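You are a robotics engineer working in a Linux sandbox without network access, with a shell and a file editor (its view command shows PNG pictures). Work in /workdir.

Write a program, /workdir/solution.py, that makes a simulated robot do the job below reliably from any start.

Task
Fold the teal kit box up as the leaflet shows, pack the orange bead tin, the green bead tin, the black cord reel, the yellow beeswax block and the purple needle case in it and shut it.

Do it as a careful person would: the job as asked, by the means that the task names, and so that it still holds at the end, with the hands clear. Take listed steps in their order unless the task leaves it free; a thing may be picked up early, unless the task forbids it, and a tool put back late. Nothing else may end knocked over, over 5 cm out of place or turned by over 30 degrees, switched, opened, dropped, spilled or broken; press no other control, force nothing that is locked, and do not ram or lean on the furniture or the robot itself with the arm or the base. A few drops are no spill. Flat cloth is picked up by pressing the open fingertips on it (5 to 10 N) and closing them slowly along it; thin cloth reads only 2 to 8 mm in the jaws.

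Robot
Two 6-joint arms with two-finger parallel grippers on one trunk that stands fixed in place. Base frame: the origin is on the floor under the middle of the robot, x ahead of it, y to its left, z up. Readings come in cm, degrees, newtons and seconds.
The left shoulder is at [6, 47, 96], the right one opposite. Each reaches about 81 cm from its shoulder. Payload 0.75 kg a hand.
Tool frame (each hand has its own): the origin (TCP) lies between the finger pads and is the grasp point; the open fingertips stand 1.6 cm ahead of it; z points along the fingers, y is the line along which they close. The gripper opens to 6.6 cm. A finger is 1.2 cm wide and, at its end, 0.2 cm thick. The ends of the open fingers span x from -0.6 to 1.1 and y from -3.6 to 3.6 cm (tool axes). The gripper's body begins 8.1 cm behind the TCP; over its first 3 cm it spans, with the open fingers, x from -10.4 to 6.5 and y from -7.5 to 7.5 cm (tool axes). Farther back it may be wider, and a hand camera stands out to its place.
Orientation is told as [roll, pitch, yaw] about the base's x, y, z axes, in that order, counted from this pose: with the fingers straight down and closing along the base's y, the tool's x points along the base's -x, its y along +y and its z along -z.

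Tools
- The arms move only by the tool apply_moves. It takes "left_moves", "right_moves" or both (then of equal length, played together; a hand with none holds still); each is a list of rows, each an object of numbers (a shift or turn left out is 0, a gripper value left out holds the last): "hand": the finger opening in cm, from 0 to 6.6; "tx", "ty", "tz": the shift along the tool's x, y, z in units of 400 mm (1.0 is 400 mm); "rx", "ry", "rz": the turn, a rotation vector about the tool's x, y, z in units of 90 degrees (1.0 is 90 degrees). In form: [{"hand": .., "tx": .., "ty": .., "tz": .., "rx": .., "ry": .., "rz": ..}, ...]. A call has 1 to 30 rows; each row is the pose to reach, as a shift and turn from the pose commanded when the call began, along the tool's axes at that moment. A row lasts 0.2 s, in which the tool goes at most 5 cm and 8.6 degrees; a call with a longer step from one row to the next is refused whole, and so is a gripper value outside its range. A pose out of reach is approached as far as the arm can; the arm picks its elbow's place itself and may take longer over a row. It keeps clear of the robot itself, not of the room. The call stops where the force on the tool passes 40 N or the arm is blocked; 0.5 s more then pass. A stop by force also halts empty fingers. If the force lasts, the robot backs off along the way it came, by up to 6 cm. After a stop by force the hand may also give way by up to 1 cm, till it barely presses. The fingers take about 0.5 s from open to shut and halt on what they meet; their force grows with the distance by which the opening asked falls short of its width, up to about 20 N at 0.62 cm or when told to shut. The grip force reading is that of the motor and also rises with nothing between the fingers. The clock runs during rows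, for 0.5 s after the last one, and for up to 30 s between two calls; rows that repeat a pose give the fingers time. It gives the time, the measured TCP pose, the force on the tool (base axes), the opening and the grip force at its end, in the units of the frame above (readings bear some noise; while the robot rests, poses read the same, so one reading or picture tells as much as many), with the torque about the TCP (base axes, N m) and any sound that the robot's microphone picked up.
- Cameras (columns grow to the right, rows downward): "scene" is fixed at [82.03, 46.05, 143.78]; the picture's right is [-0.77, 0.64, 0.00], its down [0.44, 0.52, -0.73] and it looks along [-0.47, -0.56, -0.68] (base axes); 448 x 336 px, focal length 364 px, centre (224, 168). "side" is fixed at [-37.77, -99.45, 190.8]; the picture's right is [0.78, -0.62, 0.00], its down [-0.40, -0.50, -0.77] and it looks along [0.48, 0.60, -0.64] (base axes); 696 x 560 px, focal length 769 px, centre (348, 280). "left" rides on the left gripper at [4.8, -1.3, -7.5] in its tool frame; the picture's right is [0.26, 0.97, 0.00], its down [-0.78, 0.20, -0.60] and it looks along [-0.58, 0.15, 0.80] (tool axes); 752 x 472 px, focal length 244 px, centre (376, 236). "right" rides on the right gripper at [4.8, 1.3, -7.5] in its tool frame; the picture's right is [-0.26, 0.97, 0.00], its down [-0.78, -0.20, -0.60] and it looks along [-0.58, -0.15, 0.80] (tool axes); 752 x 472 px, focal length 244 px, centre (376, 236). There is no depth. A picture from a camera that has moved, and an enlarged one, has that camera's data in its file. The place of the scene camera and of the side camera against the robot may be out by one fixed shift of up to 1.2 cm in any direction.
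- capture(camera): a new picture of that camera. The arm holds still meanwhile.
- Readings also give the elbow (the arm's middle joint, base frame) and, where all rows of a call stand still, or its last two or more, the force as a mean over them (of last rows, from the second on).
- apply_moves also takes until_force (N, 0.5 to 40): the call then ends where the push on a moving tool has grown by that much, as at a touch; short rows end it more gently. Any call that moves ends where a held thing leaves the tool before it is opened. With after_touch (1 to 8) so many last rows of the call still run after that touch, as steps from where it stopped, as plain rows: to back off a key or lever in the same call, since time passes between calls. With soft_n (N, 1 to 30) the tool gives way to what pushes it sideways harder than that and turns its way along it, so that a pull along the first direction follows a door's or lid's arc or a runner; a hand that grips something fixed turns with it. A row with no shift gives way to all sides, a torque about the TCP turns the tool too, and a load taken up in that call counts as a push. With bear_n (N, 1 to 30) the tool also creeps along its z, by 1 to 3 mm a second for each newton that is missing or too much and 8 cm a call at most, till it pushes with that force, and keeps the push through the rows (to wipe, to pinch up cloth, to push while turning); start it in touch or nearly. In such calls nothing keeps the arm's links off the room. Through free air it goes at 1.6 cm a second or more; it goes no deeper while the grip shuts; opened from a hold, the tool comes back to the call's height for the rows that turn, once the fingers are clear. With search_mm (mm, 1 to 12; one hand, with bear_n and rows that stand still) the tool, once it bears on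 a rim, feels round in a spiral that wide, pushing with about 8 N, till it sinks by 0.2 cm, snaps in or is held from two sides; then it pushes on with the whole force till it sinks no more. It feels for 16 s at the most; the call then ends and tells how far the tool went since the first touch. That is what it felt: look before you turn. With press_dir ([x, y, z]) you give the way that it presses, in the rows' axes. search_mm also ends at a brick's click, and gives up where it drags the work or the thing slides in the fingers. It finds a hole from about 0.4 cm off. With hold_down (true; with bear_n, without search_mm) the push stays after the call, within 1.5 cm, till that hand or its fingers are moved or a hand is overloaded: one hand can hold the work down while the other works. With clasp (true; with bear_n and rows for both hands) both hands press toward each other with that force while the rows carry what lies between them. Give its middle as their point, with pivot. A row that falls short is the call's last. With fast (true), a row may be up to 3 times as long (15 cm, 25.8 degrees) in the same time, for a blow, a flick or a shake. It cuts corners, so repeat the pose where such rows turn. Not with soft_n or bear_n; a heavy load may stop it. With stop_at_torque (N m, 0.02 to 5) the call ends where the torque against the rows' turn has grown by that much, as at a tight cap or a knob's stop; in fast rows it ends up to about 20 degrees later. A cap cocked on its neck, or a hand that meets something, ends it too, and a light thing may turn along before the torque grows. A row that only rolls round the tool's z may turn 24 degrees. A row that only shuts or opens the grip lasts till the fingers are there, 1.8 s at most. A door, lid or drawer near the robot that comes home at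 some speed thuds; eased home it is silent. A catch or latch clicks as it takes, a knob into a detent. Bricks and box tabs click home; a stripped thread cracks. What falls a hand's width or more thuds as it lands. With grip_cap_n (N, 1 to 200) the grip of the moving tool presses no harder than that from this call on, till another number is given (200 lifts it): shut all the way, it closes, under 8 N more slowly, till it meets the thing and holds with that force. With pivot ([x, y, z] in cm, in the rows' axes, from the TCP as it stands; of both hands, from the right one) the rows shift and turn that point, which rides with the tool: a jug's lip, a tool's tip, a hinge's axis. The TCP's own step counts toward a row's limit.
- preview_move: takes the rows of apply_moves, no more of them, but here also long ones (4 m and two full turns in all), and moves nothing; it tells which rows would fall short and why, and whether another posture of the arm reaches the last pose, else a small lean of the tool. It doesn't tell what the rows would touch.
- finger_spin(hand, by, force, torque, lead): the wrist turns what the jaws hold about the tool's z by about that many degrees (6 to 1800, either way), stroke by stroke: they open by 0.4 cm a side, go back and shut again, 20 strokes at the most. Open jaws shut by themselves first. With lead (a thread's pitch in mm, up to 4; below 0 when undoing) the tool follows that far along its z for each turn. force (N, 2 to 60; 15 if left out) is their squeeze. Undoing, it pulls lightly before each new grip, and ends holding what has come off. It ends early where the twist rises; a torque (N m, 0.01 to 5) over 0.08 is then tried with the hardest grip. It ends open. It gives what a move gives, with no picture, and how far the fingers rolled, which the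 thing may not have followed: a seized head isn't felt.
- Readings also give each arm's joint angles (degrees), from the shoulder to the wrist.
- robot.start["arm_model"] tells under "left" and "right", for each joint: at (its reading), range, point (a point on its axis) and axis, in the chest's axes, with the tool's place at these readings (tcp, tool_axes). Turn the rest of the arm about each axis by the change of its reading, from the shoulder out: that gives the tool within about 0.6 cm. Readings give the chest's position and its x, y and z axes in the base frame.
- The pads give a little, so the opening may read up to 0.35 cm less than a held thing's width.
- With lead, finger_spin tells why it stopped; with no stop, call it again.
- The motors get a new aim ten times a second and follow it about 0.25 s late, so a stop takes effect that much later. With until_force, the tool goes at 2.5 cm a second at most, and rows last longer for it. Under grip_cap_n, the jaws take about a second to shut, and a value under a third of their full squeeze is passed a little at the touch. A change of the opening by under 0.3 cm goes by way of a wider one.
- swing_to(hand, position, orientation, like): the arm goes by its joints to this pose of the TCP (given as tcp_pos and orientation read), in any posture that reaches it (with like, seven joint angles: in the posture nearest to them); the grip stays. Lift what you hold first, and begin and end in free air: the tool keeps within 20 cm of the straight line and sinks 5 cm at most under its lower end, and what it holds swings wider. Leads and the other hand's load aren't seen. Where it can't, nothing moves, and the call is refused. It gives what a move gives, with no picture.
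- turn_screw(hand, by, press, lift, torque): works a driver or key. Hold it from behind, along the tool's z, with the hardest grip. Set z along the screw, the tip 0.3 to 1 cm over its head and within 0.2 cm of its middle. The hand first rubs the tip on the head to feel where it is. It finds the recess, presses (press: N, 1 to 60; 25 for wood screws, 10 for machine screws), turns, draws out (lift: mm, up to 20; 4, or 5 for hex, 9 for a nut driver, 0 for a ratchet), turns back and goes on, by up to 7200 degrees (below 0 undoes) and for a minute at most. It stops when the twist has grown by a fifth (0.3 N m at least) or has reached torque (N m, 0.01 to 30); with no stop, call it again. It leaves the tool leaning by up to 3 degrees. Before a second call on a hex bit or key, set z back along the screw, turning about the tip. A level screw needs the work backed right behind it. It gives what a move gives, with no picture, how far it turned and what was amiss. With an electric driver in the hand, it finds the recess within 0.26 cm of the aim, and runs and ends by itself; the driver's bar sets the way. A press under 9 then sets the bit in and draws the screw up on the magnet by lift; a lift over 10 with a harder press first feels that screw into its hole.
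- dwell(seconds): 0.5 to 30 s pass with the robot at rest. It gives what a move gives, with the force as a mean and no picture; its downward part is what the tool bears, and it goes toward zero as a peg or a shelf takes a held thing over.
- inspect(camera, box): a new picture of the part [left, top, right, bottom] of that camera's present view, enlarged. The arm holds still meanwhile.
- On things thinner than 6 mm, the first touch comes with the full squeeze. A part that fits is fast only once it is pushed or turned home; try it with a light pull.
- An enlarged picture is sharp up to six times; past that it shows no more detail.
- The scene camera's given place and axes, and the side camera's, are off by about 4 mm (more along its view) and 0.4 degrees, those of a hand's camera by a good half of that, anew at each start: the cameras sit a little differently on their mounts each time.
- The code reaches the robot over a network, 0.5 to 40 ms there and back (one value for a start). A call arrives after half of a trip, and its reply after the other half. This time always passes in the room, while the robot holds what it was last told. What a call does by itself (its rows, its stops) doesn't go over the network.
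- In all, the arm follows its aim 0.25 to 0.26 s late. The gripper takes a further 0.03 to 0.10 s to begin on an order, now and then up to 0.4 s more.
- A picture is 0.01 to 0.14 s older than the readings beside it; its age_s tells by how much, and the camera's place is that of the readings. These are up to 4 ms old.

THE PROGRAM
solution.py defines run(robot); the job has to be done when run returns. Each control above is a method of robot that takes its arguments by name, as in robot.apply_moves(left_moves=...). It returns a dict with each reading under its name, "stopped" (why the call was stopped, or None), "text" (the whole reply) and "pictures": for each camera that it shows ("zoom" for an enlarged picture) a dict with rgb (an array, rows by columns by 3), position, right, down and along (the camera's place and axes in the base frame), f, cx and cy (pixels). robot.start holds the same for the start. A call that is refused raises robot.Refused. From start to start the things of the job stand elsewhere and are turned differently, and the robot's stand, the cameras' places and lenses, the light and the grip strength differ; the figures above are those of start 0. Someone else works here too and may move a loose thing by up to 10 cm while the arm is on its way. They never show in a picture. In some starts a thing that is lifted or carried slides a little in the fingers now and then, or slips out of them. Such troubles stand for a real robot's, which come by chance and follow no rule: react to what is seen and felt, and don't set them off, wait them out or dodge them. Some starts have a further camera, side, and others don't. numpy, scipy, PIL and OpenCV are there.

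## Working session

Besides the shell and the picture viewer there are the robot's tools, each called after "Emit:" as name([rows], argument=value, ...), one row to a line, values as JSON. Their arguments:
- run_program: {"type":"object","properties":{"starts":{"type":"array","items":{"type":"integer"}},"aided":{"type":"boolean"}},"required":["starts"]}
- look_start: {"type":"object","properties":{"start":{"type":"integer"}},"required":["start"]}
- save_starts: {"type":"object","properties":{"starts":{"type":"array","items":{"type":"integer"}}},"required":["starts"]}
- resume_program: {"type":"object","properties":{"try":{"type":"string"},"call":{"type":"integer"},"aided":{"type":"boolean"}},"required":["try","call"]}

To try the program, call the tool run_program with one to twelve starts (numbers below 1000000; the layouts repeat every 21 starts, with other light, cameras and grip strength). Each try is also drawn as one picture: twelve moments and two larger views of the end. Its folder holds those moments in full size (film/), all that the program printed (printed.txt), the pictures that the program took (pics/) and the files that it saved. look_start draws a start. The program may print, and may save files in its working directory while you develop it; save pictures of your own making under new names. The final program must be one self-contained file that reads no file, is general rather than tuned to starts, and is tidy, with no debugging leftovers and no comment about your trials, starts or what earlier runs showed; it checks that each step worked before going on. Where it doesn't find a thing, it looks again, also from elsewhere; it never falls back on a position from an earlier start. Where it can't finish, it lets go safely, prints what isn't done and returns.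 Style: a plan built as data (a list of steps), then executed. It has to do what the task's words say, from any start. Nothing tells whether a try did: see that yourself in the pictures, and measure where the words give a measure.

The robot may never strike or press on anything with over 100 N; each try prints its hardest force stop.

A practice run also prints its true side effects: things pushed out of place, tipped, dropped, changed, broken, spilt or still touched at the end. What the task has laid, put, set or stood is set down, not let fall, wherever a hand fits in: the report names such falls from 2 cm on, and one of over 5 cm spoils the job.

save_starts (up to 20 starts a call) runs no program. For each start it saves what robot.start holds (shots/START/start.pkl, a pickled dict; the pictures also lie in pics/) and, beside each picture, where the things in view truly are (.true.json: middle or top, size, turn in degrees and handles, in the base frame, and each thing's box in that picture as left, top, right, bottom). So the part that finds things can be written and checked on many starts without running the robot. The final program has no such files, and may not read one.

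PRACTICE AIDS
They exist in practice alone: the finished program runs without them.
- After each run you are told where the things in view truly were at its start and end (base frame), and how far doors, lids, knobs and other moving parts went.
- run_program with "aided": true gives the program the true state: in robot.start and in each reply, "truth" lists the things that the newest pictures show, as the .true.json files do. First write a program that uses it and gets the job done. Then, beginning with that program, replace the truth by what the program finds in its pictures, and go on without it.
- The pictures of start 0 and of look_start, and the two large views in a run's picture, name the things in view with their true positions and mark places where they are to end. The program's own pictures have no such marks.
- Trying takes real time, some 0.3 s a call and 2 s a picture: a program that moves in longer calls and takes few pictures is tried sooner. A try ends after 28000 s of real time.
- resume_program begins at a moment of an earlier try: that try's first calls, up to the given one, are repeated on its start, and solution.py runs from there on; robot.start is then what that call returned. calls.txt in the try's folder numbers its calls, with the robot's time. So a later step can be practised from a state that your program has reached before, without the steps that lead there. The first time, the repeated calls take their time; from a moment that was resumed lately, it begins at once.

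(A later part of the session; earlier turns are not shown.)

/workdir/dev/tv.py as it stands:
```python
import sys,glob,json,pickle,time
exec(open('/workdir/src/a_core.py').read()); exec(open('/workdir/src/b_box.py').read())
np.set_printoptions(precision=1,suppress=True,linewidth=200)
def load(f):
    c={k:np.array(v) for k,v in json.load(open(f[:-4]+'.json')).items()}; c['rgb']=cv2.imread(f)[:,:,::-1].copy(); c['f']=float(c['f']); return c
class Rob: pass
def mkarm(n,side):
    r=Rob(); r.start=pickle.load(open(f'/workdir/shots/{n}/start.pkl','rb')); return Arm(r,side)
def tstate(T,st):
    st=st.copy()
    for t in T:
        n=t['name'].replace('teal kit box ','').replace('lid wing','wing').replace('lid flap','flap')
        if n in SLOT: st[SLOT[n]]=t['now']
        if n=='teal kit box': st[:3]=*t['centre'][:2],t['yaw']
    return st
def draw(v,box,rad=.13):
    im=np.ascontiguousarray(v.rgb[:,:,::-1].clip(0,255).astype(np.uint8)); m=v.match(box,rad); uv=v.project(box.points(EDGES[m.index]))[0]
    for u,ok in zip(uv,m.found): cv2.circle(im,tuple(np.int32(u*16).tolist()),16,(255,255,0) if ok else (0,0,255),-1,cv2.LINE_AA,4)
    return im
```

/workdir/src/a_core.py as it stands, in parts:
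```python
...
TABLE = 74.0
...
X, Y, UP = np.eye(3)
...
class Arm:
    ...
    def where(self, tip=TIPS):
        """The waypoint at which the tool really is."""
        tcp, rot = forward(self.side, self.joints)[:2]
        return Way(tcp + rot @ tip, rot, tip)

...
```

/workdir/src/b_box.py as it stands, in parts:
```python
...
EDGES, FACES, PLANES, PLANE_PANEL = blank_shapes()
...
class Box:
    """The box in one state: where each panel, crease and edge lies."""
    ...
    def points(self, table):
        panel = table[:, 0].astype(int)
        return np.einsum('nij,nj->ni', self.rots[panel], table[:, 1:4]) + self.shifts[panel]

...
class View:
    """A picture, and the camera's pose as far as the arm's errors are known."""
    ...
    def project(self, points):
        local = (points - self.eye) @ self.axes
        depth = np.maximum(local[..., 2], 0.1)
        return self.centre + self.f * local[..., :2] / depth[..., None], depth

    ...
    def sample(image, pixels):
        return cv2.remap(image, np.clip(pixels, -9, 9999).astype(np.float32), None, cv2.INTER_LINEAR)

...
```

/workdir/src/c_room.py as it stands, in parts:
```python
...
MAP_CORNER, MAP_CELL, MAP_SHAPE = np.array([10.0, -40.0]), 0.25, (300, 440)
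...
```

```bash
cd /workdir && ls runs | tail -8; ls runs/077_start4 runs/077_start4/pics | head -70; cat dev/mont.py; cat shots/4/pics/000_scene.true.json | head -c 2500
```

```text
076_start3
076_start9
077_start0
077_start13
077_start18
077_start4
077_start7
077_start8
runs/077_start4:
cal.pkl
calls.txt
film
film.png
pics
printed.txt
solution.py

runs/077_start4/pics:
000_left.json
000_left.png
000_right.json
000_right.png
000_scene.json
000_scene.png
000_side.json
000_side.png
002_left.json
002_left.png
003_scene.json
003_scene.png
005_left.json
005_left.png
007_left.json
007_left.png
010_left.json
010_left.png
012_left.json
012_left.png
014_left.json
014_left.png
017_left.json
017_left.png
019_left.json
019_left.png
023_right.json
023_right.png
025_right.json
025_right.png
028_right.json
028_right.png
030_right.json
030_right.png
033_right.json
033_right.png
035_right.json
035_right.png
037_right.json
037_right.png
040_right.json
040_right.png
042_right.json
042_right.png
import sys,glob
from PIL import Image,ImageDraw
def mont(files,out,cols=4,w=448):
    ims=[Image.open(f).convert('RGB') for f in files]
    h=int(w*0.75); W=Image.new('RGB',(w*cols,h*((len(ims)+cols-1)//cols)))
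    for i,(im,f) in enumerate(zip(ims,files)):
        s=min(w/im.width,h/im.height); im=im.resize((int(im.width*s),int(im.height*s)),Image.LANCZOS)
        ImageDraw.Draw(im).text((3,3),f.split('/')[-1][:-4],fill=(255,255,0))
        W.paste(im,((i%cols)*w,(i//cols)*h))
    W.save(out)
if __name__=='__main__':
    mont(sys.argv[3:],'/workdir/pics/m.png',int(sys.argv[1]),int(sys.argv[2]))
{"time_s": 0.0, "things": [{"name": "teal kit box", "centre": [38.5, 36.5, 74.1], "size": [17.3, 12.8, 0.3], "yaw": -134.0, "tilt": 0, "foot_top_z": [74.0, 74.3], "box": [117, 95, 170, 130]}, {"name": "orange bead tin", "centre": [29.8, 1.4, 75.0], "size": [3.7, 3.7, 2.0], "yaw": 157.0, "tilt": 0, "foot_top_z": [74.0, 76.0], "box": [166, 175, 173, 190]}, {"name": "teal kit box inside", "top": [38.7, 36.4, 74.3], "size": [14.6, 9.1], "yaw": -134.0}, {"name": "green bead tin", "centre": [28.3, 9.5, 75.0], "size": [3.7, 3.7, 2.0], "yaw": -92.0, "tilt": 0, "foot_top_z": [74.0, 76.0], "box": [148, 161, 162, 175]}, {"name": "black cord reel", "centre": [48.3, -4.1, 75.1], "size": [3.0, 3.0, 2.2], "yaw": -46.0, "tilt": 0, "foot_top_z": [74.0, 76.2]}, {"name": "yellow beeswax block", "centre": [39.0, 2.6, 74.9], "size": [4.0, 2.8, 1.8], "yaw": 6.0, "tilt": 0, "foot_top_z": [74.0, 75.8]}, {"name": "purple needle case", "centre": [55.3, -0.4, 74.8], "size": [5.8, 2.0, 1.7], "yaw": -23.0, "tilt": 0, "foot_top_z": [74.0, 75.7], "box": [242, 147, 263, 155]}, {"name": "teal kit box right side", "centre": [31.0, 28.8, 74.1], "moves": "turns", "axis": [-0.72, 0.7, 0.0], "pivot": [32.5, 30.3, 74.1], "now": 0.0, "shut_open": [90.0, 0.0], "box": [113, 125, 155, 138]}, {"name": "teal kit box right back ear", "centre": [37.1, 22.9, 74.1], "handles": [[38.7, 21.9, 74.1]], "moves": "turns", "axis": [-0.7, -0.72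, 0.0], "pivot": [35.3, 24.5, 74.1], "now": 0.0, "shut_open": [90.0, 0.0], "box": [151, 130, 170, 139]}, {"name": "teal kit box back wall", "centre": [44.7, 30.6, 74.1], "moves": "turns", "axis": [-0.7, -0.72, 0.0], "pivot": [43.1, 32.1, 74.1], "now": -0.0, "shut_open": [90.0, 0.0], "box": [156, 99, 182, 131]}, {"name": "teal kit box right front ear", "centre": [24.7, 34.9, 74.1], "handles": [[23.5, 36.6, 74.1]], "moves": "turns", "axis": [0.7, 0.72, 0.0], "pivot": [26.6, 32.9, 74.1], "now": -0.0, "shut_open": [90.0, 0.0], "box": [97, 124, 117, 134]}, {"name": "teal kit box front wall", "centre": [32.4, 42.5, 74.1], "moves": "turns", "axis": [0.7, 0.72, 0.0], "pivot": [33.9, 41.0, 74.1], "now": -0.0, "shut_open": [90.0, 0.0], "box": [104, 94, 134, 126]}, {"name": "teal kit box wall top", "centre": [30.6, 44.2, 74.1], "moves": "turns", "axis": [0.7, 0.72, 0.0], "pivot": [30.8, 44.0, 74.1], "now": -0.0, "shut_open": [90.0, 0.0], "box": [102, 94, 122, 124]}, {"name": "teal kit box inner wall", "centre": [28.8, 45.9, 74.1], "handles": [[27.9, 46.8, 74.1]], "moves": "turns", "a
```

```bash
cd /workdir && python3 dev/mont.py 3 620 runs/077_start4/pics/{002_left,040_right,042_right}.png $(for s in 7 8 18; do ls runs/077_start$s/pics/*_left.png | sed -n 2p; ls runs/077_start$s/pics/*_right.png | tail -2; done)
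```

```text
(no output)
```

View /workdir/pics/m.png

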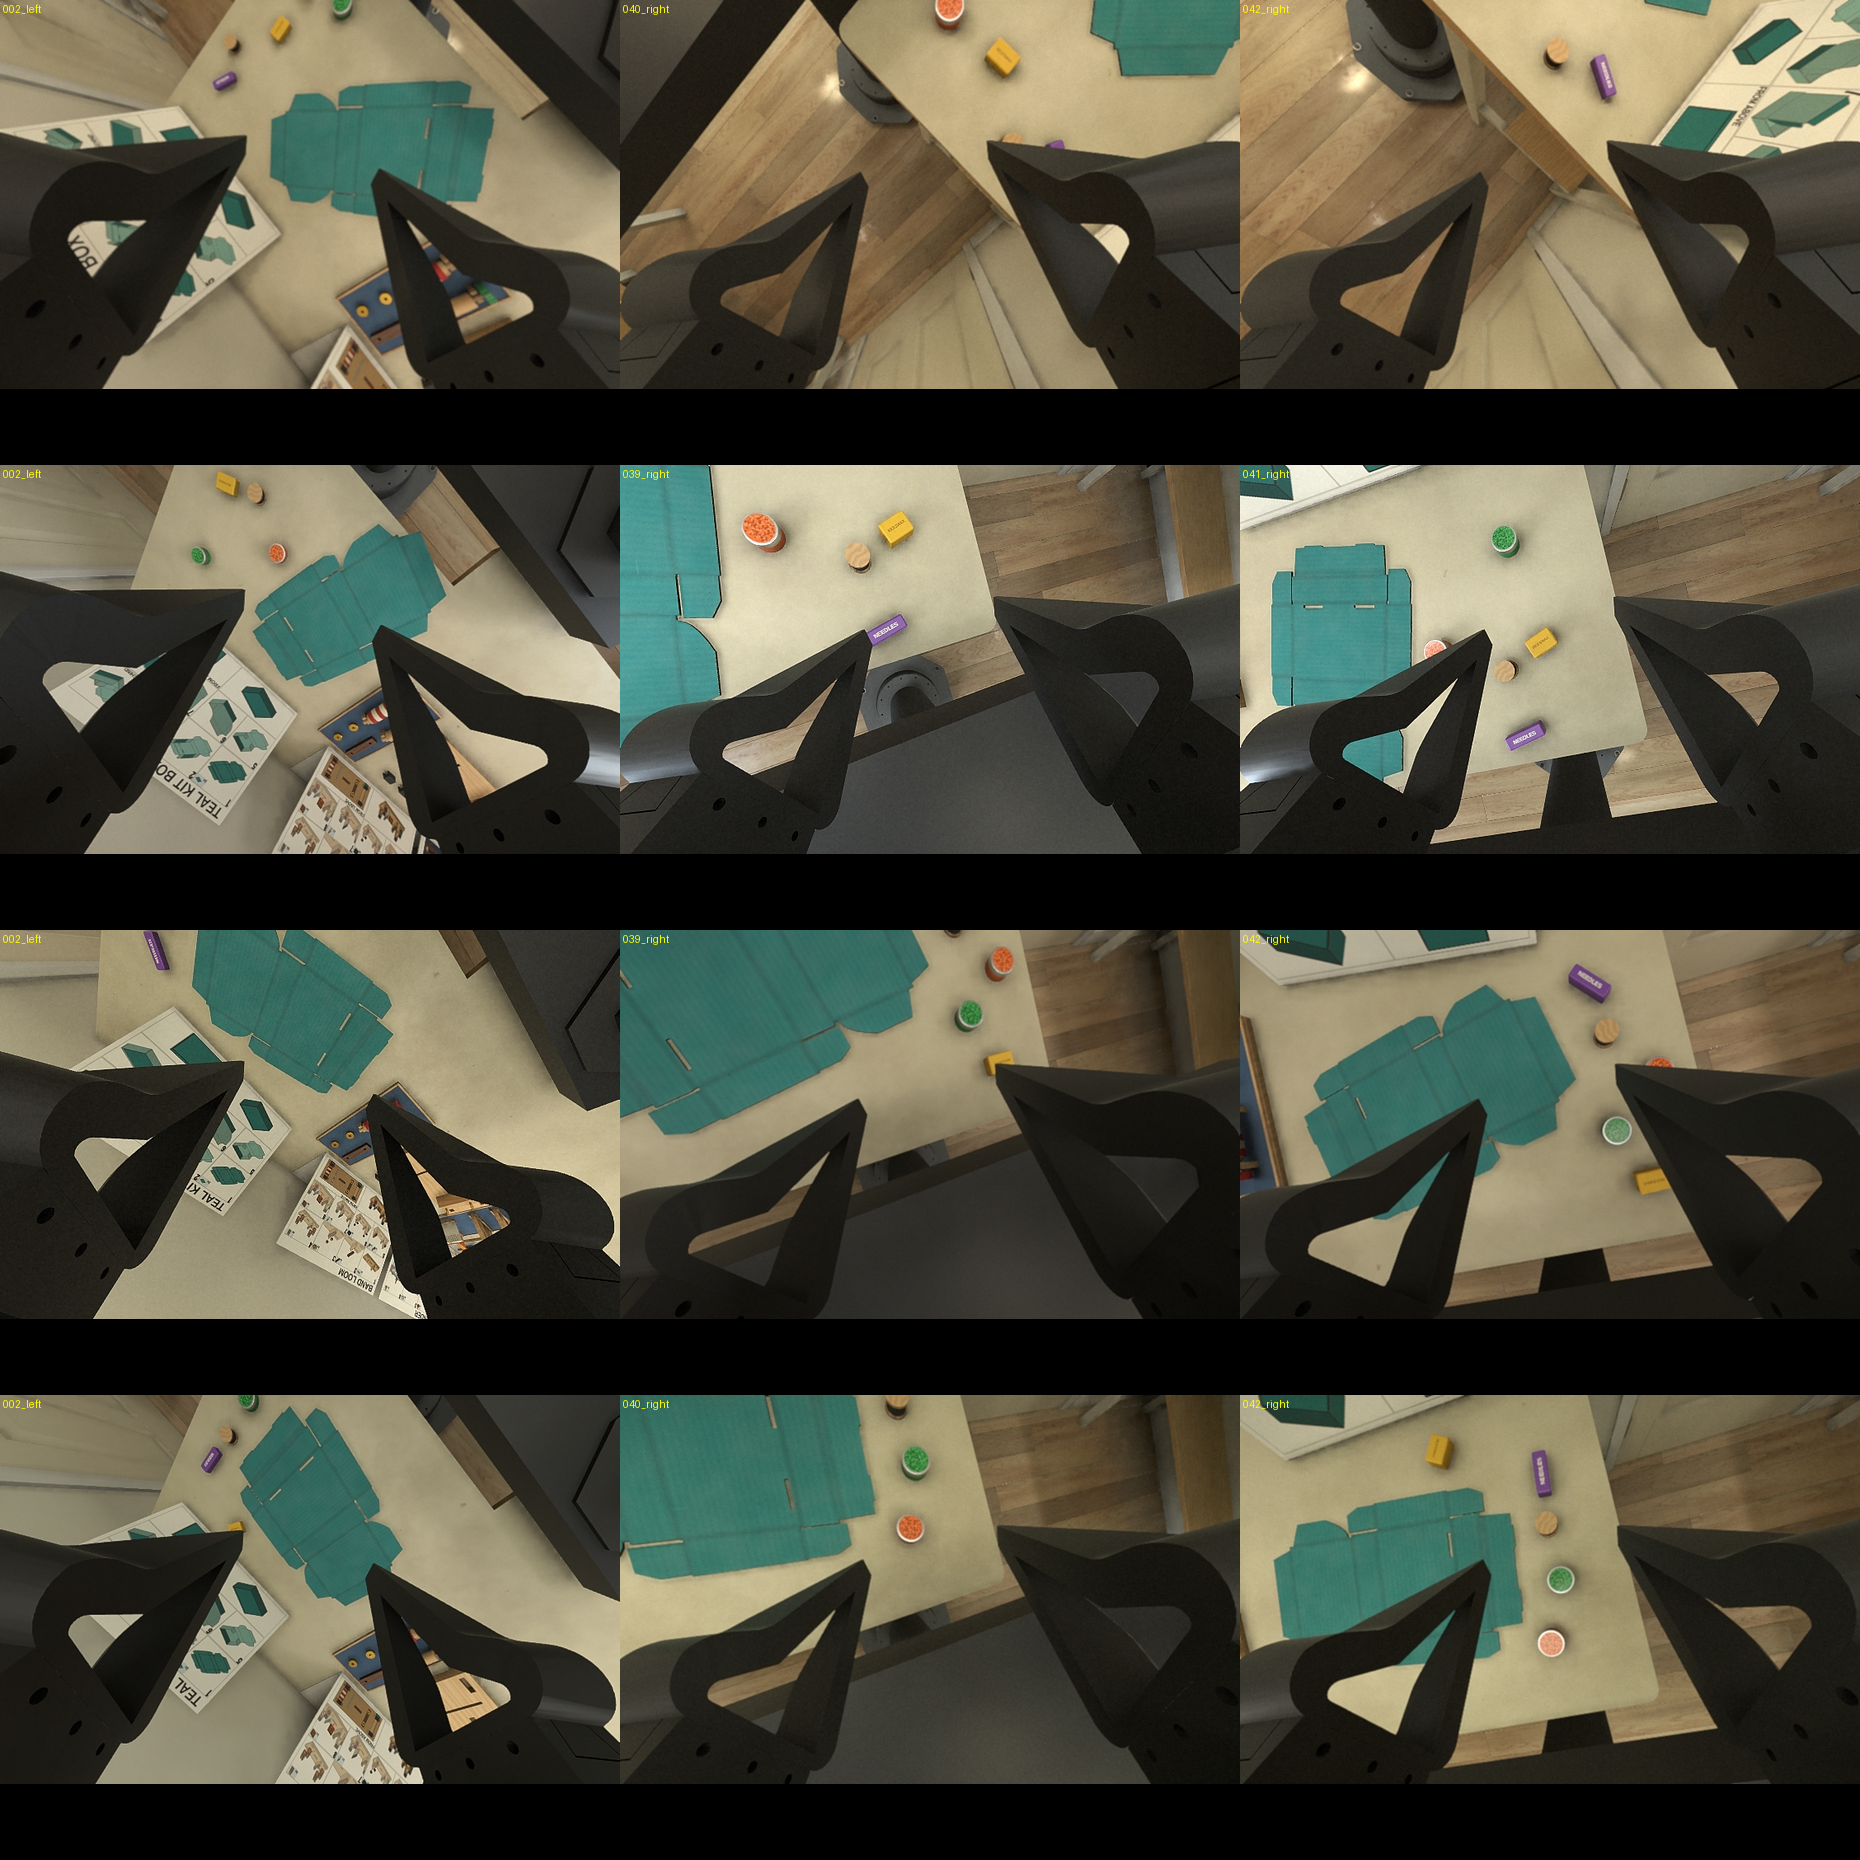

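```bash
cd /workdir && tail -4 runs/077_start0/calls.txt | cut -c1-420; tail -3 runs/077_start0/printed.txt | cut -c1-400; tail -3 runs/077_start13/calls.txt | cut -c1-420; tail -2 runs/077_start13/printed.txt | cut -c1-500; cat dev/maps.py | head -30
```

```text
22 23.2 s capture
23 25.1 s swing_to
24 25.1 s capture
25 28.4 s swing_to
  File "solution.py", line 232, in swing
    raise Trouble(stopped)
<run_path>.Trouble: stopped (right hand): the force on the tool passed its limit at 40 N (the readings are from after the stop) (hand on the robot's body); the commanded pose is now the measured one
5 4.2 s capture
6 6.2 s swing_to
7 6.2 s capture
    raise Trouble(f'the {self.side} arm finds no way: {refusal}')
<run_path>.Trouble: the left arm finds no way: it found no way there; nothing moved
import json,glob,pickle,numpy as np,cv2
half=[(0,-15.5),(8.15,-15.5),(8.45,-10.8),(8.85,-10.8),(8.95,-11.65),(11.85,-11.65),(12.85,-9.7),(12.85,9.25),(11.8,11.2),(8.25,10.85),(8.25,11.45),(9.4,11.9),(11.75,15.35),(11.75,20.65),(8.25,21.95),(7.75,22.7),(6.6,26.15),(0,26.15)]
poly=np.array(half+[(-x,y) for x,y in half[::-1]])
def things(n):
    T={}
    for f in glob.glob(f'shots/{n}/pics/*.true.json'):
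        d=json.load(open(f)); 
        for t in (d if isinstance(d,list) else d['things']): T[t['name']]=t
    return T
if __name__=='__main__':
  S=3; W=330;H=240; out=np.full((H*5,W*4,3),255,np.uint8)
  for n in range(20):
    im=np.full((H,W,3),255,np.uint8); T=things(n)
    P=lambda p:(int((75-p[1])*S),int((82-p[0])*S))
    for x in (20,40,60): cv2.line(im,P((x,75)),P((x,-35)),(220,220,220))
    for y in (-20,0,20,40,60): cv2.line(im,P((2,y)),P((82,y)),(220,220,220))
    for k,t in T.items():
        if k=='teal kit box':
            a=np.radians(t['yaw']);R=np.array([[np.cos(a),-np.sin(a)],[np.sin(a),np.cos(a)]])
            cv2.polylines(im,[np.array([P(R@p+t['centre'][:2]) for p in poly])],True,(128,128,0),1)
            cv2.polylines(im,[np.array([P(R@p+t['centre'][:2]) for p in np.array([(-8.65,-6.4),(8.65,-6.4),(8.65,6.4),(-8.65,6.4)])])],True,(128,128,0),1)
        elif not k.startswith('teal') and 'size' in t and 'centre' in t:
            a=np.radians(t.get('yaw',0));R=np.array([[np.cos(a),-np.sin(a)],[np.sin(a),np.cos(a)]]); s=np.array(t['size'][:2])/2
            col=(0,0,255) if any(w in k for w in('tin','reel','beeswax','needle case')) else (200,0,0)
            cv2.polylines(im,[np.array([P(R@(s*p)+t['centre'][:2]) for p in [(-1,-1),(1,-1),(1,1),(-1,1)]])],True,col,1)
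    cv2.circle(im,P((6,47)),4,(0,0,0),-1); cv2.putText(im,str(n),(5,15),0,.5,(0,0,0)); cv2.rectangle(im,(0,0),(W-1,H-1),(0,0,0))
    out[n//4*H:n//4*H+H,n%4*W:n%4*W+W]=im
    print(n,T['teal kit box']['centre'][:2],T['teal kit box']['yaw'],[k for k in T if not k.startswith('teal') and not any(w in k for w in('bead tin','cord reel','beeswax','needle case'))])
  cv2.imwrite('pics/maps.png',out)
```

View /workdir/pics/maps.png

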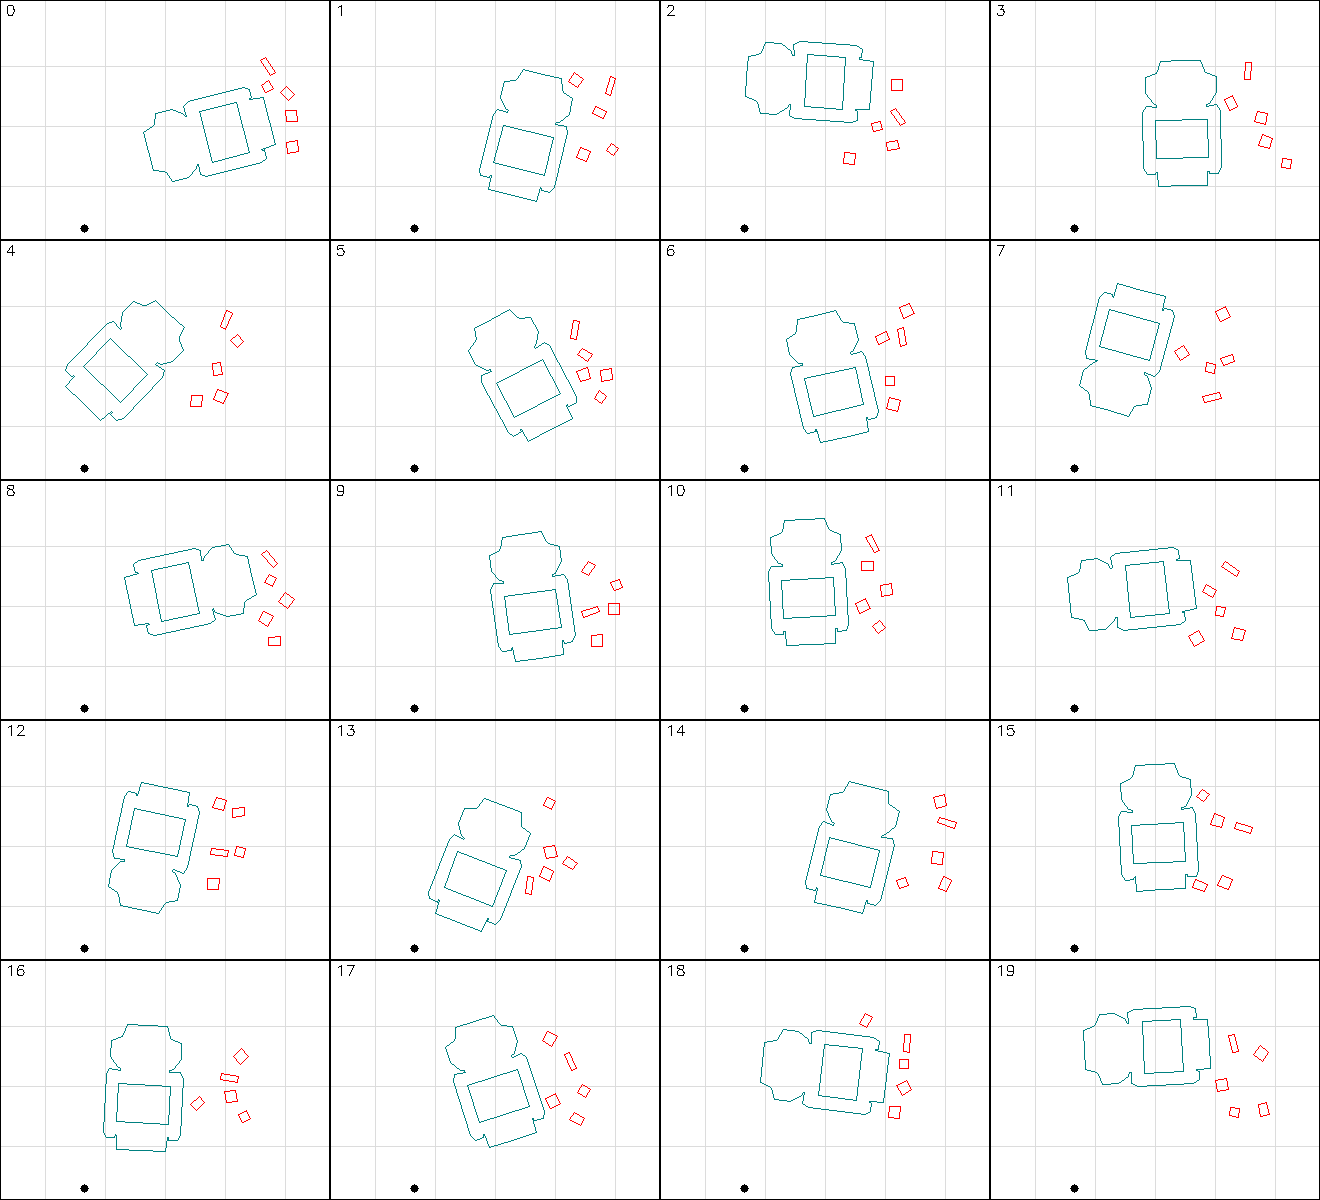

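View /workdir/start0/pics/000_side.png

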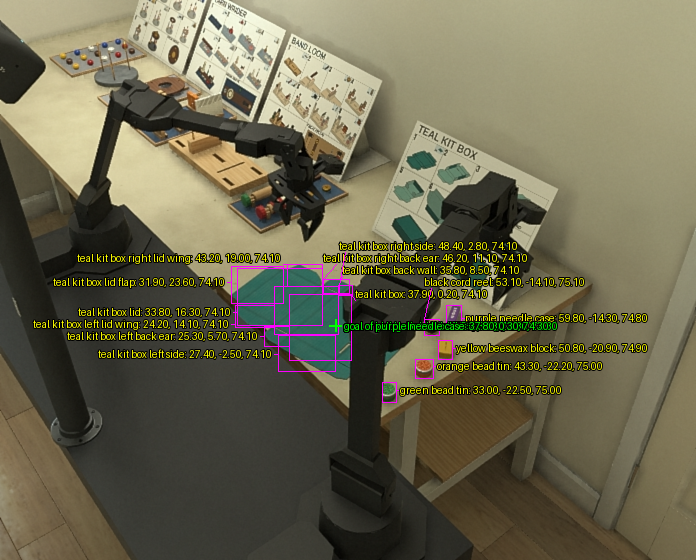

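```bash
cd /workdir && for r in 034 037 038 039 040; do d=$(ls -d runs/${r}_*|head -1); echo "== $d"; awk '/^def main/{p=1} p' $d/solution.py | tail -12 | cut -c1-260; cut -c1-210 $d/printed.txt | tail -32; done
```

```text
== runs/034_start9
def main(b,h):
    IW=['inner wall','wall top']
    pinch(b,h,[0,-10.7,0],[0,-1,0],TOP,IW,top=125); b.cap(h)
    pinch(b,h,[0,-10.7,0],[0,-1,0],TOP,IW,top=140,dwell=30); b.cap(h); view(b)
flip [(-50, 'wrap'), (np.float64(0.8), 'mat')]
5 scoop d=1.2 A [0.2, 1.61] B [3.91, 0.13] F [5.0, 2.0] w 3.99 0.0 LS84 RS79 LF74 RF80 LB75 WT18 | [45.9, 21.9, 74.2] y-130.0 t0
6 grip A [1.83, 1.98] B [2.6, 1.65] F [-1.0, 5.0] w 0.84 27.8 LS84 RS79 LF74 RF80 LB75 WT26 IW11 | [46.1, 21.1, 74.1] y-132.0 t0
7 68 A [1.98, 3.39] B [2.17, 3.31] F [-1.0, -1.0] w 0.21 32.7 LS83 RS79 LF74 RF80 LB75 FW3 WT44 IW18 | [45.5, 22.3, 74.2] y-130.0 t0
8 87 A [0.39, 3.81] B [0.57, 3.8] F [6.0, 4.0] w 0.18 33.4 LS83 RS79 LF74 RF80 LB75 FW3 WT64 IW18 | [45.9, 22.1, 74.2] y-130.0 t0
9 106 A [-0.77, 3.75] B [-0.59, 3.79] F [7.0, 4.0] w 0.18 33.1 LS83 RS79 LF74 RF80 LB75 RB72 FW3 WT83 IW18 | [45.9, 22.0, 74.2] y-130.0 t0
10 125 A [-1.8, 3.37] B [-1.65, 3.47] F [8.0, 4.0] w 0.18 32.6 LS83 RS79 LF74 RF80 LB75 RB72 FW4 WT102 IW18 | [45.9, 22.0, 74.2] y-130.0 t0
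11 free A [1.05, 11.05] B [4.36, 9.97] F [0.0, -5.0] w 3.48 0.1 LS83 RS79 LF74 RF80 LB75 FW1 WT50 IW7 | [45.6, 21.9, 74.1] y-131.0 t0
flip [(np.float64(0.1), 'mat'), (np.float64(1.5), 'joint')]
15 scoop d=2.2 A [-1.44, 1.66] B [2.55, 1.67] F [6.0, 2.0] w 3.99 0.0 LS83 RS79 LF74 RF80 LB75 FW1 WT50 IW7 | [45.6, 21.9, 74.1] y-131.0 t0
16 grip A [1.2, 2.25] B [1.38, 2.25] F [-6.0, -3.0] w 0.18 32.5 LS83 RS79 LF73 RF80 LB75 WT76 IW13 | [44.6, 22.6, 74.2] y-131.0 t0
17 90 A [0.16, 3.07] B [0.34, 3.07] F [6.0, 2.0] w 0.18 33.2 LS83 RS79 LF73 RF80 LB75 FW2 WT74 IW11 | [45.4, 22.0, 74.4] y-131.0 t2
18 107 A [-0.5, 2.82] B [-0.32, 2.87] F [6.0, 3.0] w 0.18 33.4 LS83 RS79 LF73 RF80 LB75 RB72 FW5 WT88 IW12 | [45.5, 21.9, 74.3] y-131.0 t1
19 123 A [-1.18, 2.6] B [-1.02, 2.7] F [8.0, 2.0] w 0.18 32.6 LS83 RS79 LF73 RF80 LB75 RB72 FW7 WT101 IW14 | [45.7, 21.9, 74.2] y-131.0 t0
20 140 A [-1.79, 2.24] B [-1.67, 2.38] F [11.0, 3.0] w 0.18 33.1 LS83 RS79 LF82 RF83 LB75 RB72 FW7 WT116 IW15 | [45.8, 21.8, 74.2] y-130.0 t0
22 free A [-1.51, 9.99] B [1.97, 9.97] F [0.0, -5.0] w 3.48 0.0 LS83 RS79 LF75 RF80 LB75 FW1 WT70 IW7 | [45.3, 21.9, 74.1] y-131.0 t0
== runs/037_start9
def main(b,h):
    carry(b,h,-1,(42,24),-131)
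    rollover(b,h); b.cap(h); view(b)
5 grip A [0.0, 2.85] B [0.18, 2.83] F [-1.0, 3.0] w 0.18 33.2 LS83 LF81 RF80 LB75 FW50 WT59 IW6 | [45.9, 21.1, 74.1] y-131.0 t0
7 carried A [-1.17, 9.22] B [1.8, 9.12] F [-0.0, -4.0] w 2.97 0.0 LS83 LF82 RF80 LB75 FW50 WT59 IW6 | [42.1, 23.9, 74.2] y-131.0 t0
flip [(np.float64(1.4), 'mat'), (np.float64(2.8), 'joint')]
11 grip A [1.32, 6.29] B [1.48, 6.37] F [-1.0, 2.0] w 0.18 33.0 LS83 RS79 LF81 RF80 LB75 RB72 FW49 WT60 IW6 | [42.1, 23.9, 74.2] y-131.0 t0
12 turned A [-0.05, 5.68] B [0.07, 5.82] F [9.0, 3.0] w 0.18 32.9 LS82 RS79 LF81 RF80 LB75 RB72 FW52 WT80 IW8 | [42.3, 23.9, 74.2] y-131.0 t0
13 opened A [-3.04, 3.3] B [-0.58, 4.73] F [-8.0, 5.0] w 2.85 2.3 LS88 RS87 LF92 RF97 LB75 RB72 FW61 WT98 IW9 | [42.3, 23.9, 74.2] y-131.0 t0
14 level A [-4.67, 4.31] B [-1.74, 4.58] F [4.0, 21.0] w 2.94 5.1 LS90 RS89 LF95 RF100 LB75 RB72 FW62 WT100 IW10 | [43.1, 23.3, 74.1] y-131.0 t0
15 shut A [-3.61, 4.77] B [-2.47, 4.83] F [-6.0, 16.0] w 1.14 33.1 LS90 RS89 LF90 RF95 LB75 RB72 FW59 WT102 IW9 | [43.4, 23.0, 74.7] y-131.0 t5
16 swapped A [-1.63, 2.98] B [3.12, 3.66] F [-8.0, -4.0] w 4.8 0.1 LS83 RS84 LF79 RF80 LB75 RB72 FW41 WT70 IW7 | [43.6, 22.8, 74.2] y-131.0 t0
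17 down20 A [-3.27, 2.32] B [0.92, 2.48] F [-1.0, 2.0] w 4.2 0.2 LS83 RS84 LF78 RF80 LB75 RB72 FW41 WT70 IW7 | [44.0, 22.5, 74.2] y-131.0 t0
18 down35 A [-2.83, 1.65] B [0.68, 1.79] F [2.0, 3.0] w 3.51 0.0 LS83 RS84 LF78 RF80 LB75 RB72 FW42 WT70 IW7 | [44.3, 22.2, 74.2] y-131.0 t0
19 down50 A [-2.69, 1.41] B [0.21, 1.51] F [-1.0, 3.0] w 2.91 0.0 LS83 RS84 LF78 RF80 LB75 RB72 FW42 WT70 IW7 | [44.4, 22.2, 74.2] y-131.0 t0
STOPPED stopped in row 2 (left hand): the held thing left the tool; the commanded pose is now the measured one
20 down65 A [-2.33, 1.34] B [-0.2, 1.39] F [-1.0, 0.0] w 2.13 0.2 LS81 RS83 LF77 RF80 LB74 RB72 FW42 WT66 IW6 | [44.7, 21.9, 74.2] y-131.0 t0
STOPPED stopped in row 3 (left hand): the held thing left the tool; the commanded pose is now the measured one
21 down80 A [-2.49, 2.05] B [-0.87, 2.06] F [3.0, 1.0] w 1.62 0.3 LS78 RS82 LF79 RF81 LB74 RB72 FW53 WT55 IW4 | [44.8, 21.9, 74.2] y-131.0 t0
22 squeeze A [-2.98, 2.78] B [-2.62, 2.77] F [-7.0, 11.0] w 0.36 32.5 LS77 RS80 LF86 RF86 LB74 RB72 FW77 WT20 IW1 | [44.8, 21.8, 74.2] y-131.0 t0
s: [-60.0, -36.5, 0.0, 118.6, -4.9, 95.3, -34.6]
right_elbow: [-0.5, -35.69, 123.71]
left joints allow a turn about the tool's z of: [250.0, -90.0]
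chest position: [-0.02, -0.02, 96.01]
chest axes: [[1.0, 0.0, 0.0001], [0.0, 1.0, 0.0002], [-0.0001, -0.0002, 1.0]]
stops so far: 1, the hardest at 47 N
24 up A [-3.86, 10.68] B [0.19, 10.6] F [-0.0, -4.0] w 4.05 0.1 LS77 RS80 LF77 RF80 LB74 RB72 FW52 WT44 IW5 | [44.8, 21.8, 74.2] y-131.0 t0
== runs/038_start9
def main(b,h):
    carry(b,h,-1,(41,25),-131)
    rollover(b,h); b.cap(h); view(b)
5 grip A [-0.14, 2.97] B [0.04, 2.95] F [-1.0, 5.0] w 0.18 33.2 LS83 LF81 RF80 LB74 FW50 WT44 IW5 | [44.6, 21.5, 74.1] y-131.0 t0
7 carried A [-1.15, 9.23] B [1.82, 9.13] F [-0.0, -4.0] w 2.97 0.0 LS83 LF82 RF80 LB74 FW50 WT44 IW5 | [41.0, 25.1, 74.2] y-131.0 t0
flip [(np.float64(1.0), 'mat'), (np.float64(2.6), 'joint')]
11 grip A [2.48, 6.49] B [2.66, 6.52] F [2.0, 3.0] w 0.18 33.4 LS83 RS80 LF81 RF80 LB74 RB72 FW49 WT46 IW5 | [40.8, 25.2, 74.2] y-131.0 t0
12 turned A [-0.47, 5.76] B [-0.36, 5.9] F [10.0, 3.0] w 0.18 33.0 LS82 RS80 LF82 RF81 LB74 RB72 FW57 WT77 IW9 | [41.2, 25.0, 74.2] y-131.0 t0
13 opened A [-4.45, 3.4] B [-2.1, 4.91] F [-9.0, 2.0] w 2.79 1.4 LS87 RS87 LF96 RF98 LB74 RB72 FW71 WT92 IW11 | [41.2, 24.9, 74.1] y-131.0 t0
14 more A [-5.35, 3.92] B [-2.57, 4.54] F [-3.0, 6.0] w 2.85 3.1 LS90 RS90 LF97 RF99 LB74 RB72 FW74 WT94 IW13 | [41.4, 24.8, 74.1] y-131.0 t0
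15 level A [-6.69, 4.81] B [-3.95, 4.29] F [1.0, 15.0] w 2.79 1.0 LS91 RS92 LF89 RF105 LB74 RB72 FW80 WT92 IW18 | [42.0, 24.2, 74.1] y-131.0 t0
16 shut A [-4.63, 4.16] B [-4.63, 4.16] F [-9.0, 6.0] w 0.0 26.2 LS90 RS92 LF89 RF103 LB74 RB71 FW82 WT93 IW16 | [42.1, 24.1, 74.1] y-131.0 t0
17 swapped A [-3.95, 3.46] B [0.77, 4.44] F [-8.0, 2.0] w 4.83 0.0 LS90 RS90 LF89 RF89 LB74 RB71 FW77 WT94 IW13 | [38.5, 27.0, 74.2] y-131.0 t0
18 down20 A [-4.11, 2.71] B [0.3, 2.82] F [-3.0, 4.0] w 4.41 0.0 LS90 RS90 LF89 RF89 LB74 RB71 FW87 WT92 IW43 | [38.5, 27.0, 74.2] y-131.0 t0
19 down35 A [-3.7, 2.13] B [-0.01, 2.24] F [-0.0, 6.0] w 3.69 0.0 LS90 RS90 LF90 RF90 LB74 RB71 FW88 WT97 IW41 | [38.5, 27.0, 74.1] y-131.0 t0
20 down50 A [-3.47, 1.76] B [-0.51, 1.82] F [-2.0, 3.0] w 2.97 0.0 LS90 RS90 LF90 RF90 LB74 FW88 WT97 IW40 | [38.5, 27.0, 74.1] y-131.0 t0
21 down65 A [-3.04, 1.52] B [-0.88, 1.54] F [-3.0, 3.0] w 2.16 0.0 LS90 RS90 LF89 RF89 LB74 FW87 WT93 IW33 | [38.1, 27.4, 74.1] y-131.0 t0
22 down80 A [-2.41, 1.28] B [-1.15, 1.3] F [-3.0, 1.0] w 1.26 0.1 LS90 RS90 LF89 RF89 LB74 FW85 WT87 IW33 | [38.0, 27.4, 74.1] y-131.0 t0
23 squeeze A [-1.51, 1.18] B [-1.51, 1.18] F [-3.0, 0.0] w 0.0 26.1 LS83 RS83 LF82 RF82 LB74 FW52 WT58 IW21 | [38.0, 27.5, 74.1] y-131.0 t0
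25 up A [-3.48, 10.07] B [0.51, 10.05] F [-0.0, -5.0] w 3.99 0.1 LS83 RS83 LF82 RF82 LB74 RB71 FW52 WT58 IW21 | [38.0, 27.5, 74.1] y-131.0 t0
== runs/039_start9
def main(b,h):
    carry(b,h,-1,(41,25),-131)
    rollover(b,h); b.cap(h); view(b)
5 grip A [-0.02, 2.91] B [0.15, 2.89] F [1.0, 7.0] w 0.18 32.5 LS83 LF81 RF80 LB74 FW50 WT44 IW5 | [44.7, 21.6, 74.1] y-131.0 t0
7 carried A [-1.15, 9.24] B [1.82, 9.14] F [1.0, -4.0] w 2.97 0.1 LS83 LF82 RF80 LB74 FW50 WT44 IW5 | [41.0, 25.0, 74.2] y-131.0 t0
flip [(np.float64(1.0), 'mat'), (np.float64(2.8), 'joint')]
11 grip A [2.38, 6.16] B [2.56, 6.19] F [-2.0, 2.0] w 0.18 32.6 LS83 RS80 LF81 RF80 LB74 RB72 FW49 WT44 IW5 | [41.0, 25.1, 74.2] y-131.0 t0
12 turned A [-0.13, 5.51] B [-0.02, 5.66] F [10.0, 4.0] w 0.18 33.3 LS82 RS80 LF82 RF81 LB74 RB72 FW57 WT78 IW9 | [41.2, 25.0, 74.1] y-131.0 t0
13 opened A [-4.05, 3.35] B [-1.67, 4.88] F [-7.0, 4.0] w 2.82 2.2 LS87 RS87 LF96 RF98 LB74 RB72 FW70 WT93 IW10 | [41.3, 24.9, 74.1] y-131.0 t0
14 more A [-5.03, 3.94] B [-2.22, 4.56] F [-2.0, 10.0] w 2.88 2.9 LS90 RS90 LF96 RF99 LB74 RB72 FW72 WT95 IW13 | [41.5, 24.7, 74.1] y-131.0 t0
15 level A [-6.25, 5.03] B [-3.48, 4.5] F [4.0, 22.0] w 2.82 2.1 LS90 RS91 LF98 RF100 LB74 RB72 FW74 WT93 IW16 | [42.4, 24.0, 74.1] y-131.0 t0
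16 shut A [-4.52, 4.53] B [-4.52, 4.53] F [-9.0, 11.0] w 0.0 25.9 LS90 RS90 LF94 RF97 LB74 RB71 FW74 WT93 IW16 | [43.2, 23.3, 74.2] y-131.0 t0
17 rolled A [-3.94, 4.61] B [-3.94, 4.61] F [-0.0, 14.0] w 0.0 25.5 LS90 RS90 LF89 RF90 LB74 RB71 FW73 WT93 IW16 | [42.8, 23.6, 74.2] y-131.0 t0
18 swapped A [-4.19, 4.57] B [0.28, 7.16] F [-8.0, 15.0] w 5.16 0.0 LS90 RS90 LF90 RF90 LB74 RB71 FW74 WT89 IW23 | [43.0, 23.4, 74.1] y-131.0 t0
19 down20 A [-4.16, 4.19] B [0.2, 5.0] F [2.0, 24.0] w 4.44 0.1 LS92 RS92 LF95 RF95 LB74 RB71 FW77 WT78 IW41 | [42.8, 23.5, 74.1] y-131.0 t0
20 down35 A [-4.63, 3.7] B [-0.79, 3.64] F [-2.0, 23.0] w 3.84 0.0 LS92 RS92 LF96 RF96 LB74 RB71 FW82 WT73 IW52 | [42.7, 23.6, 74.1] y-131.0 t0
21 down50 A [-4.48, 3.61] B [-1.33, 3.54] F [1.0, 25.0] w 3.15 0.1 LS92 RS92 LF96 RF96 LB74 RB71 FW82 WT71 IW55 | [42.6, 23.7, 74.1] y-131.0 t0
22 down65 A [-2.87, 2.01] B [-0.83, 2.03] F [-2.0, 5.0] w 2.04 1.5 LS90 RS90 LF90 RF90 LB74 RB71 FW88 WT95 IW62 | [41.8, 24.4, 74.1] y-131.0 t0
23 down80 A [-2.8, 1.95] B [-0.97, 1.97] F [-1.0, 10.0] w 1.83 32.8 LS89 RS89 LF90 RF90 LB74 RB71 FW90 WT92 IW67 | [41.8, 24.4, 74.1] y-131.0 t0
24 squeeze A [-2.76, 1.95] B [-0.96, 1.96] F [-1.0, 9.0] w 1.8 33.6 LS89 RS89 LF90 RF90 LB74 RB71 FW90 WT90 IW70 | [41.8, 24.4, 74.1] y-131.0 t0
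26 up A [-3.41, 10.16] B [0.61, 10.12] F [-0.0, -4.0] w 4.02 0.0 LS83 RS84 LF82 RF82 LB74 RB71 FW52 WT58 IW36 | [42.0, 24.2, 74.2] y-131.0 t0
== runs/040_start9
def main(b,h):
    c,B=frame(b); H=Hinge(b,h,c+B@[0,-6.4,0],B@[0,-1,0]); p,R=b.true(h); H.s=1 if R[:,1]@H.u<0 else -1
    H.st('start'); A,Bt=tips(H); b.tv=np.array([0,0,TIP]); Z=b.tv
    P=H.P(*((A+Bt)/2)); T=lambda f,dz:(P+UP*dz,H.R(f),Z,None,0)
    for f,dz in((-5,.5),(-10,.7),(-16,.8),(-8,.6),(0,.3),(8,.1),(0,.1)):
        bear(b,h,[T(f,dz)],0,hold=1); H.st('%d'%f)
    bear(b,h,[(*T(0,.3)[:4],4)],0,hold=2); leave(b,h,wide=4); H.st('up'); b.cap(h); view(b)
2 start A [-1.75, 1.95] B [0.05, 1.96] F [-1.0, 9.0] w 1.8 33.3 LS89 RS89 LF90 RF90 LB74 RB71 FW90 WT90 IW70 | [41.8, 24.4, 74.1] y-131.0 t0
3 -5 A [-1.2, 2.07] B [0.03, 1.98] F [-3.0, 0.0] w 1.23 32.8 LS89 RS89 LF90 RF90 LB74 RB71 FW89 WT74 IW96 | [41.8, 24.4, 74.1] y-131.0 t0
4 -10 A [-0.88, 2.11] B [0.13, 1.95] F [-5.0, 0.0] w 1.02 27.5 LS89 RS89 LF90 RF90 LB74 RB71 FW89 WT71 IW105 | [41.8, 24.4, 74.6] y-131.0 t4
5 -16 A [-0.81, 2.15] B [0.14, 1.9] F [-6.0, -4.0] w 0.99 25.6 LS89 RS89 LF90 RF90 LB74 RB71 FW90 WT71 IW105 | [41.8, 24.4, 75.3] y-130.0 t11
6 -8 A [-0.52, 2.25] B [0.46, 2.13] F [6.0, 2.0] w 0.99 25.4 LS89 RS89 LF90 RF90 LB74 RB71 FW90 WT71 IW105 | [41.7, 24.9, 74.6] y-130.0 t3
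7 0 A [-0.75, 2.04] B [0.21, 2.04] F [6.0, 4.0] w 0.96 24.9 LS88 RS88 LF90 RF90 LB74 RB71 FW90 WT71 IW107 | [42.0, 24.9, 74.2] y-131.0 t0
8 8 A [-0.82, 1.96] B [0.13, 2.09] F [7.0, 5.0] w 0.96 24.3 LS88 RS88 LF90 RF90 LB74 RB71 FW91 WT79 IW102 | [42.1, 24.8, 74.2] y-131.0 t0
9 0 A [-0.91, 1.9] B [-0.07, 1.91] F [-2.0, 7.0] w 0.84 22.0 LS89 RS89 LF90 RF90 LB74 RB71 FW90 WT79 IW102 | [42.2, 24.7, 74.1] y-131.0 t0
11 up A [-1.78, 9.1] B [2.18, 9.2] F [0.0, -4.0] w 3.96 0.0 LS89 RS89 LF90 RF90 LB74 RB71 FW89 WT81 IW98 | [42.2, 24.7, 74.2] y-131.0 t0
```

```bash
cd /workdir && cat > dev/t3.py <<'E'
exec(open('/workdir/dev/tv.py').read()); exec(open('/workdir/src/c_room.py').read())
out=[]
for n in (4,7,8,18):
    er,st,_=pickle.load(open(f'runs/077_start{n}/cal.pkl','rb')); arms={}
    for s,e in zip(('left','right'),er): arms[s]=mkarm(n,s); arms[s].errors=e
    box=Box(st); views=[]
    for f in sorted(glob.glob(f'runs/077_start{n}/pics/*.png')):
        s=f.split('_')[-1][:-4]
        if s in arms: views.append(View(load(f),arms[s]))
    G=np.dstack([*(np.mgrid[:300,:440]*.25+MAP_CORNER[:,None,None]),np.full(MAP_SHAPE,TABLE)])
    cells=((box.points(FACES)[:,:2]-MAP_CORNER)/.25).astype(int); m=np.ones(MAP_SHAPE,bool); m[cells[:,0].clip(0,299),cells[:,1]]=0; d=ndimage.distance_transform_edt(m)*.25
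    ring=(d>2)&(d<5); row=[]
    for h in (0,1.9):
        S=[]
        for v in views:
            px,dep=v.project(G+UP*h); c=v.sample(v.rgb,px); ok=(v.sample(v.clear,px)>.99)&(dep>5)&(c.max(2)>35)
            if (ok&ring).sum()<300: continue
            t=np.median(c[ok&ring],0); S.append(np.where(ok[...,None],c/t,np.nan))
            if h==0: print(n,v.arm.side,t,end='; ')
        M=np.nan_to_num(np.nanmedian(S,0)); row.append((M*170).clip(0,255).astype(np.uint8)[::-1,::-1,::-1])
    print(); out.append(np.hstack(row))
cv2.imwrite('pics/m.png',cv2.resize(np.vstack(out),None,fx=1.5,fy=1.5))
E
python3 -W ignore dev/t3.py | cut -c1-600
```

```text
4 left [176.5 159.5 121.9]; 4 left [172.4 155.9 118.6]; 4 left [196.1 178.7 138.1]; 4 left [194.7 175.5 133.1]; 4 left [174.3 157.5 119.5]; 4 left [178.1 160.5 121.9]; 4 left [192.9 174.4 131.6]; 4 left [203.1 182.9 138.8]; 4 left [176.3 159.9 122. ]; 4 right [198.7 177.3 132.1]; 4 right [194.9 174.1 128.7]; 4 right [191.6 171.2 127. ]; 4 right [181.1 163.5 121.3]; 4 right [193.6 172.8 128.4]; 4 right [185.5 166.2 123.7]; 4 right [189.1 170.8 127.4]; 4 right [193.9 174.  128.5]; 4 right [209.6 187.8 138.8]; 
7 left [177.5 165.4 132.8]; 7 right [201.5 194.1 162.9]; 7 left [175.1 162.3 131. ]; 7 left [163.2 150.9 121.3]; 7 left [156.  145.3 116.8]; 7 left [165.7 154.2 123. ]; 7 left [177.  164.5 131.8]; 7 left [181.  168.2 134.9]; 7 left [180.  167.1 134.1]; 7 left [157.3 145.8 116.8]; 7 right [202.7 194.1 161.1]; 7 right [219.  208.3 174. ]; 7 right [188.9 180.  150. ]; 7 right [199.  190.3 159.8]; 7 right [207.2 198.1 165.9]; 7 right [223.1 213.5 179.7]; 7 right [195.8 187.2 156.3]; 7 right [219.9 210.3 177.5]; 7 right [212.6 202.6 169.4]; 
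8 left [166.8 155.4 117.4]; 8 right [160.5 148.5 116.4]; 8 left [169.1 157.6 119.9]; 8 left [174.2 162.7 124.6]; 8 left [169.2 157.5 120.1]; 8 left [161.4 150.3 114.1]; 8 left [166.7 155.7 118. ]; 8 left [167.3 156.  117.8]; 8 left [167.8 156.3 119.9]; 8 left [163.6 152.6 115.8]; 8 right [165.8 153.8 121. ]; 8 right [168.6 155.4 121.2]; 8 right [164.7 152.4 119. ]; 8 right [173.1 160.7 126. ]; 8 right [153.3 141.5 110.6]; 8 right [165.6 153.1 119.9]; 8 right [161.4 149.2 115.9]; 8 right [173.2 160.6 126.3]; 8 right [165.8 153.  118.7]; 
18 left [151.2 142.5 111. ]; 18 right [157.2 147.2 110.6]; 18 left [159.6 150.6 116.8]; 18 left [168.1 158.5 123.9]; 18 left [160.8 151.5 119.2]; 18 left [144.4 136.2 104.9]; 18 left [149.6 141.1 108.3]; 18 left [151.6 142.8 111. ]; 18 left [159.3 149.8 115.8]; 18 left [155.8 146.7 112.5]; 18 right [178.9 167.9 126.2]; 18 right [171.4 160.1 121.4]; 18 right [180.5 169.  126.9]; 18 right [192.1 181.4 138.2]; 18 right [180.2 169.8 130.3]; 18 right [189.9 177.7 133.8]; 18 right [188.  175.7 133.2]; 18 right [179.9 168.6 126.8]; 18 right [173.8 162.8 121.7]; 
```

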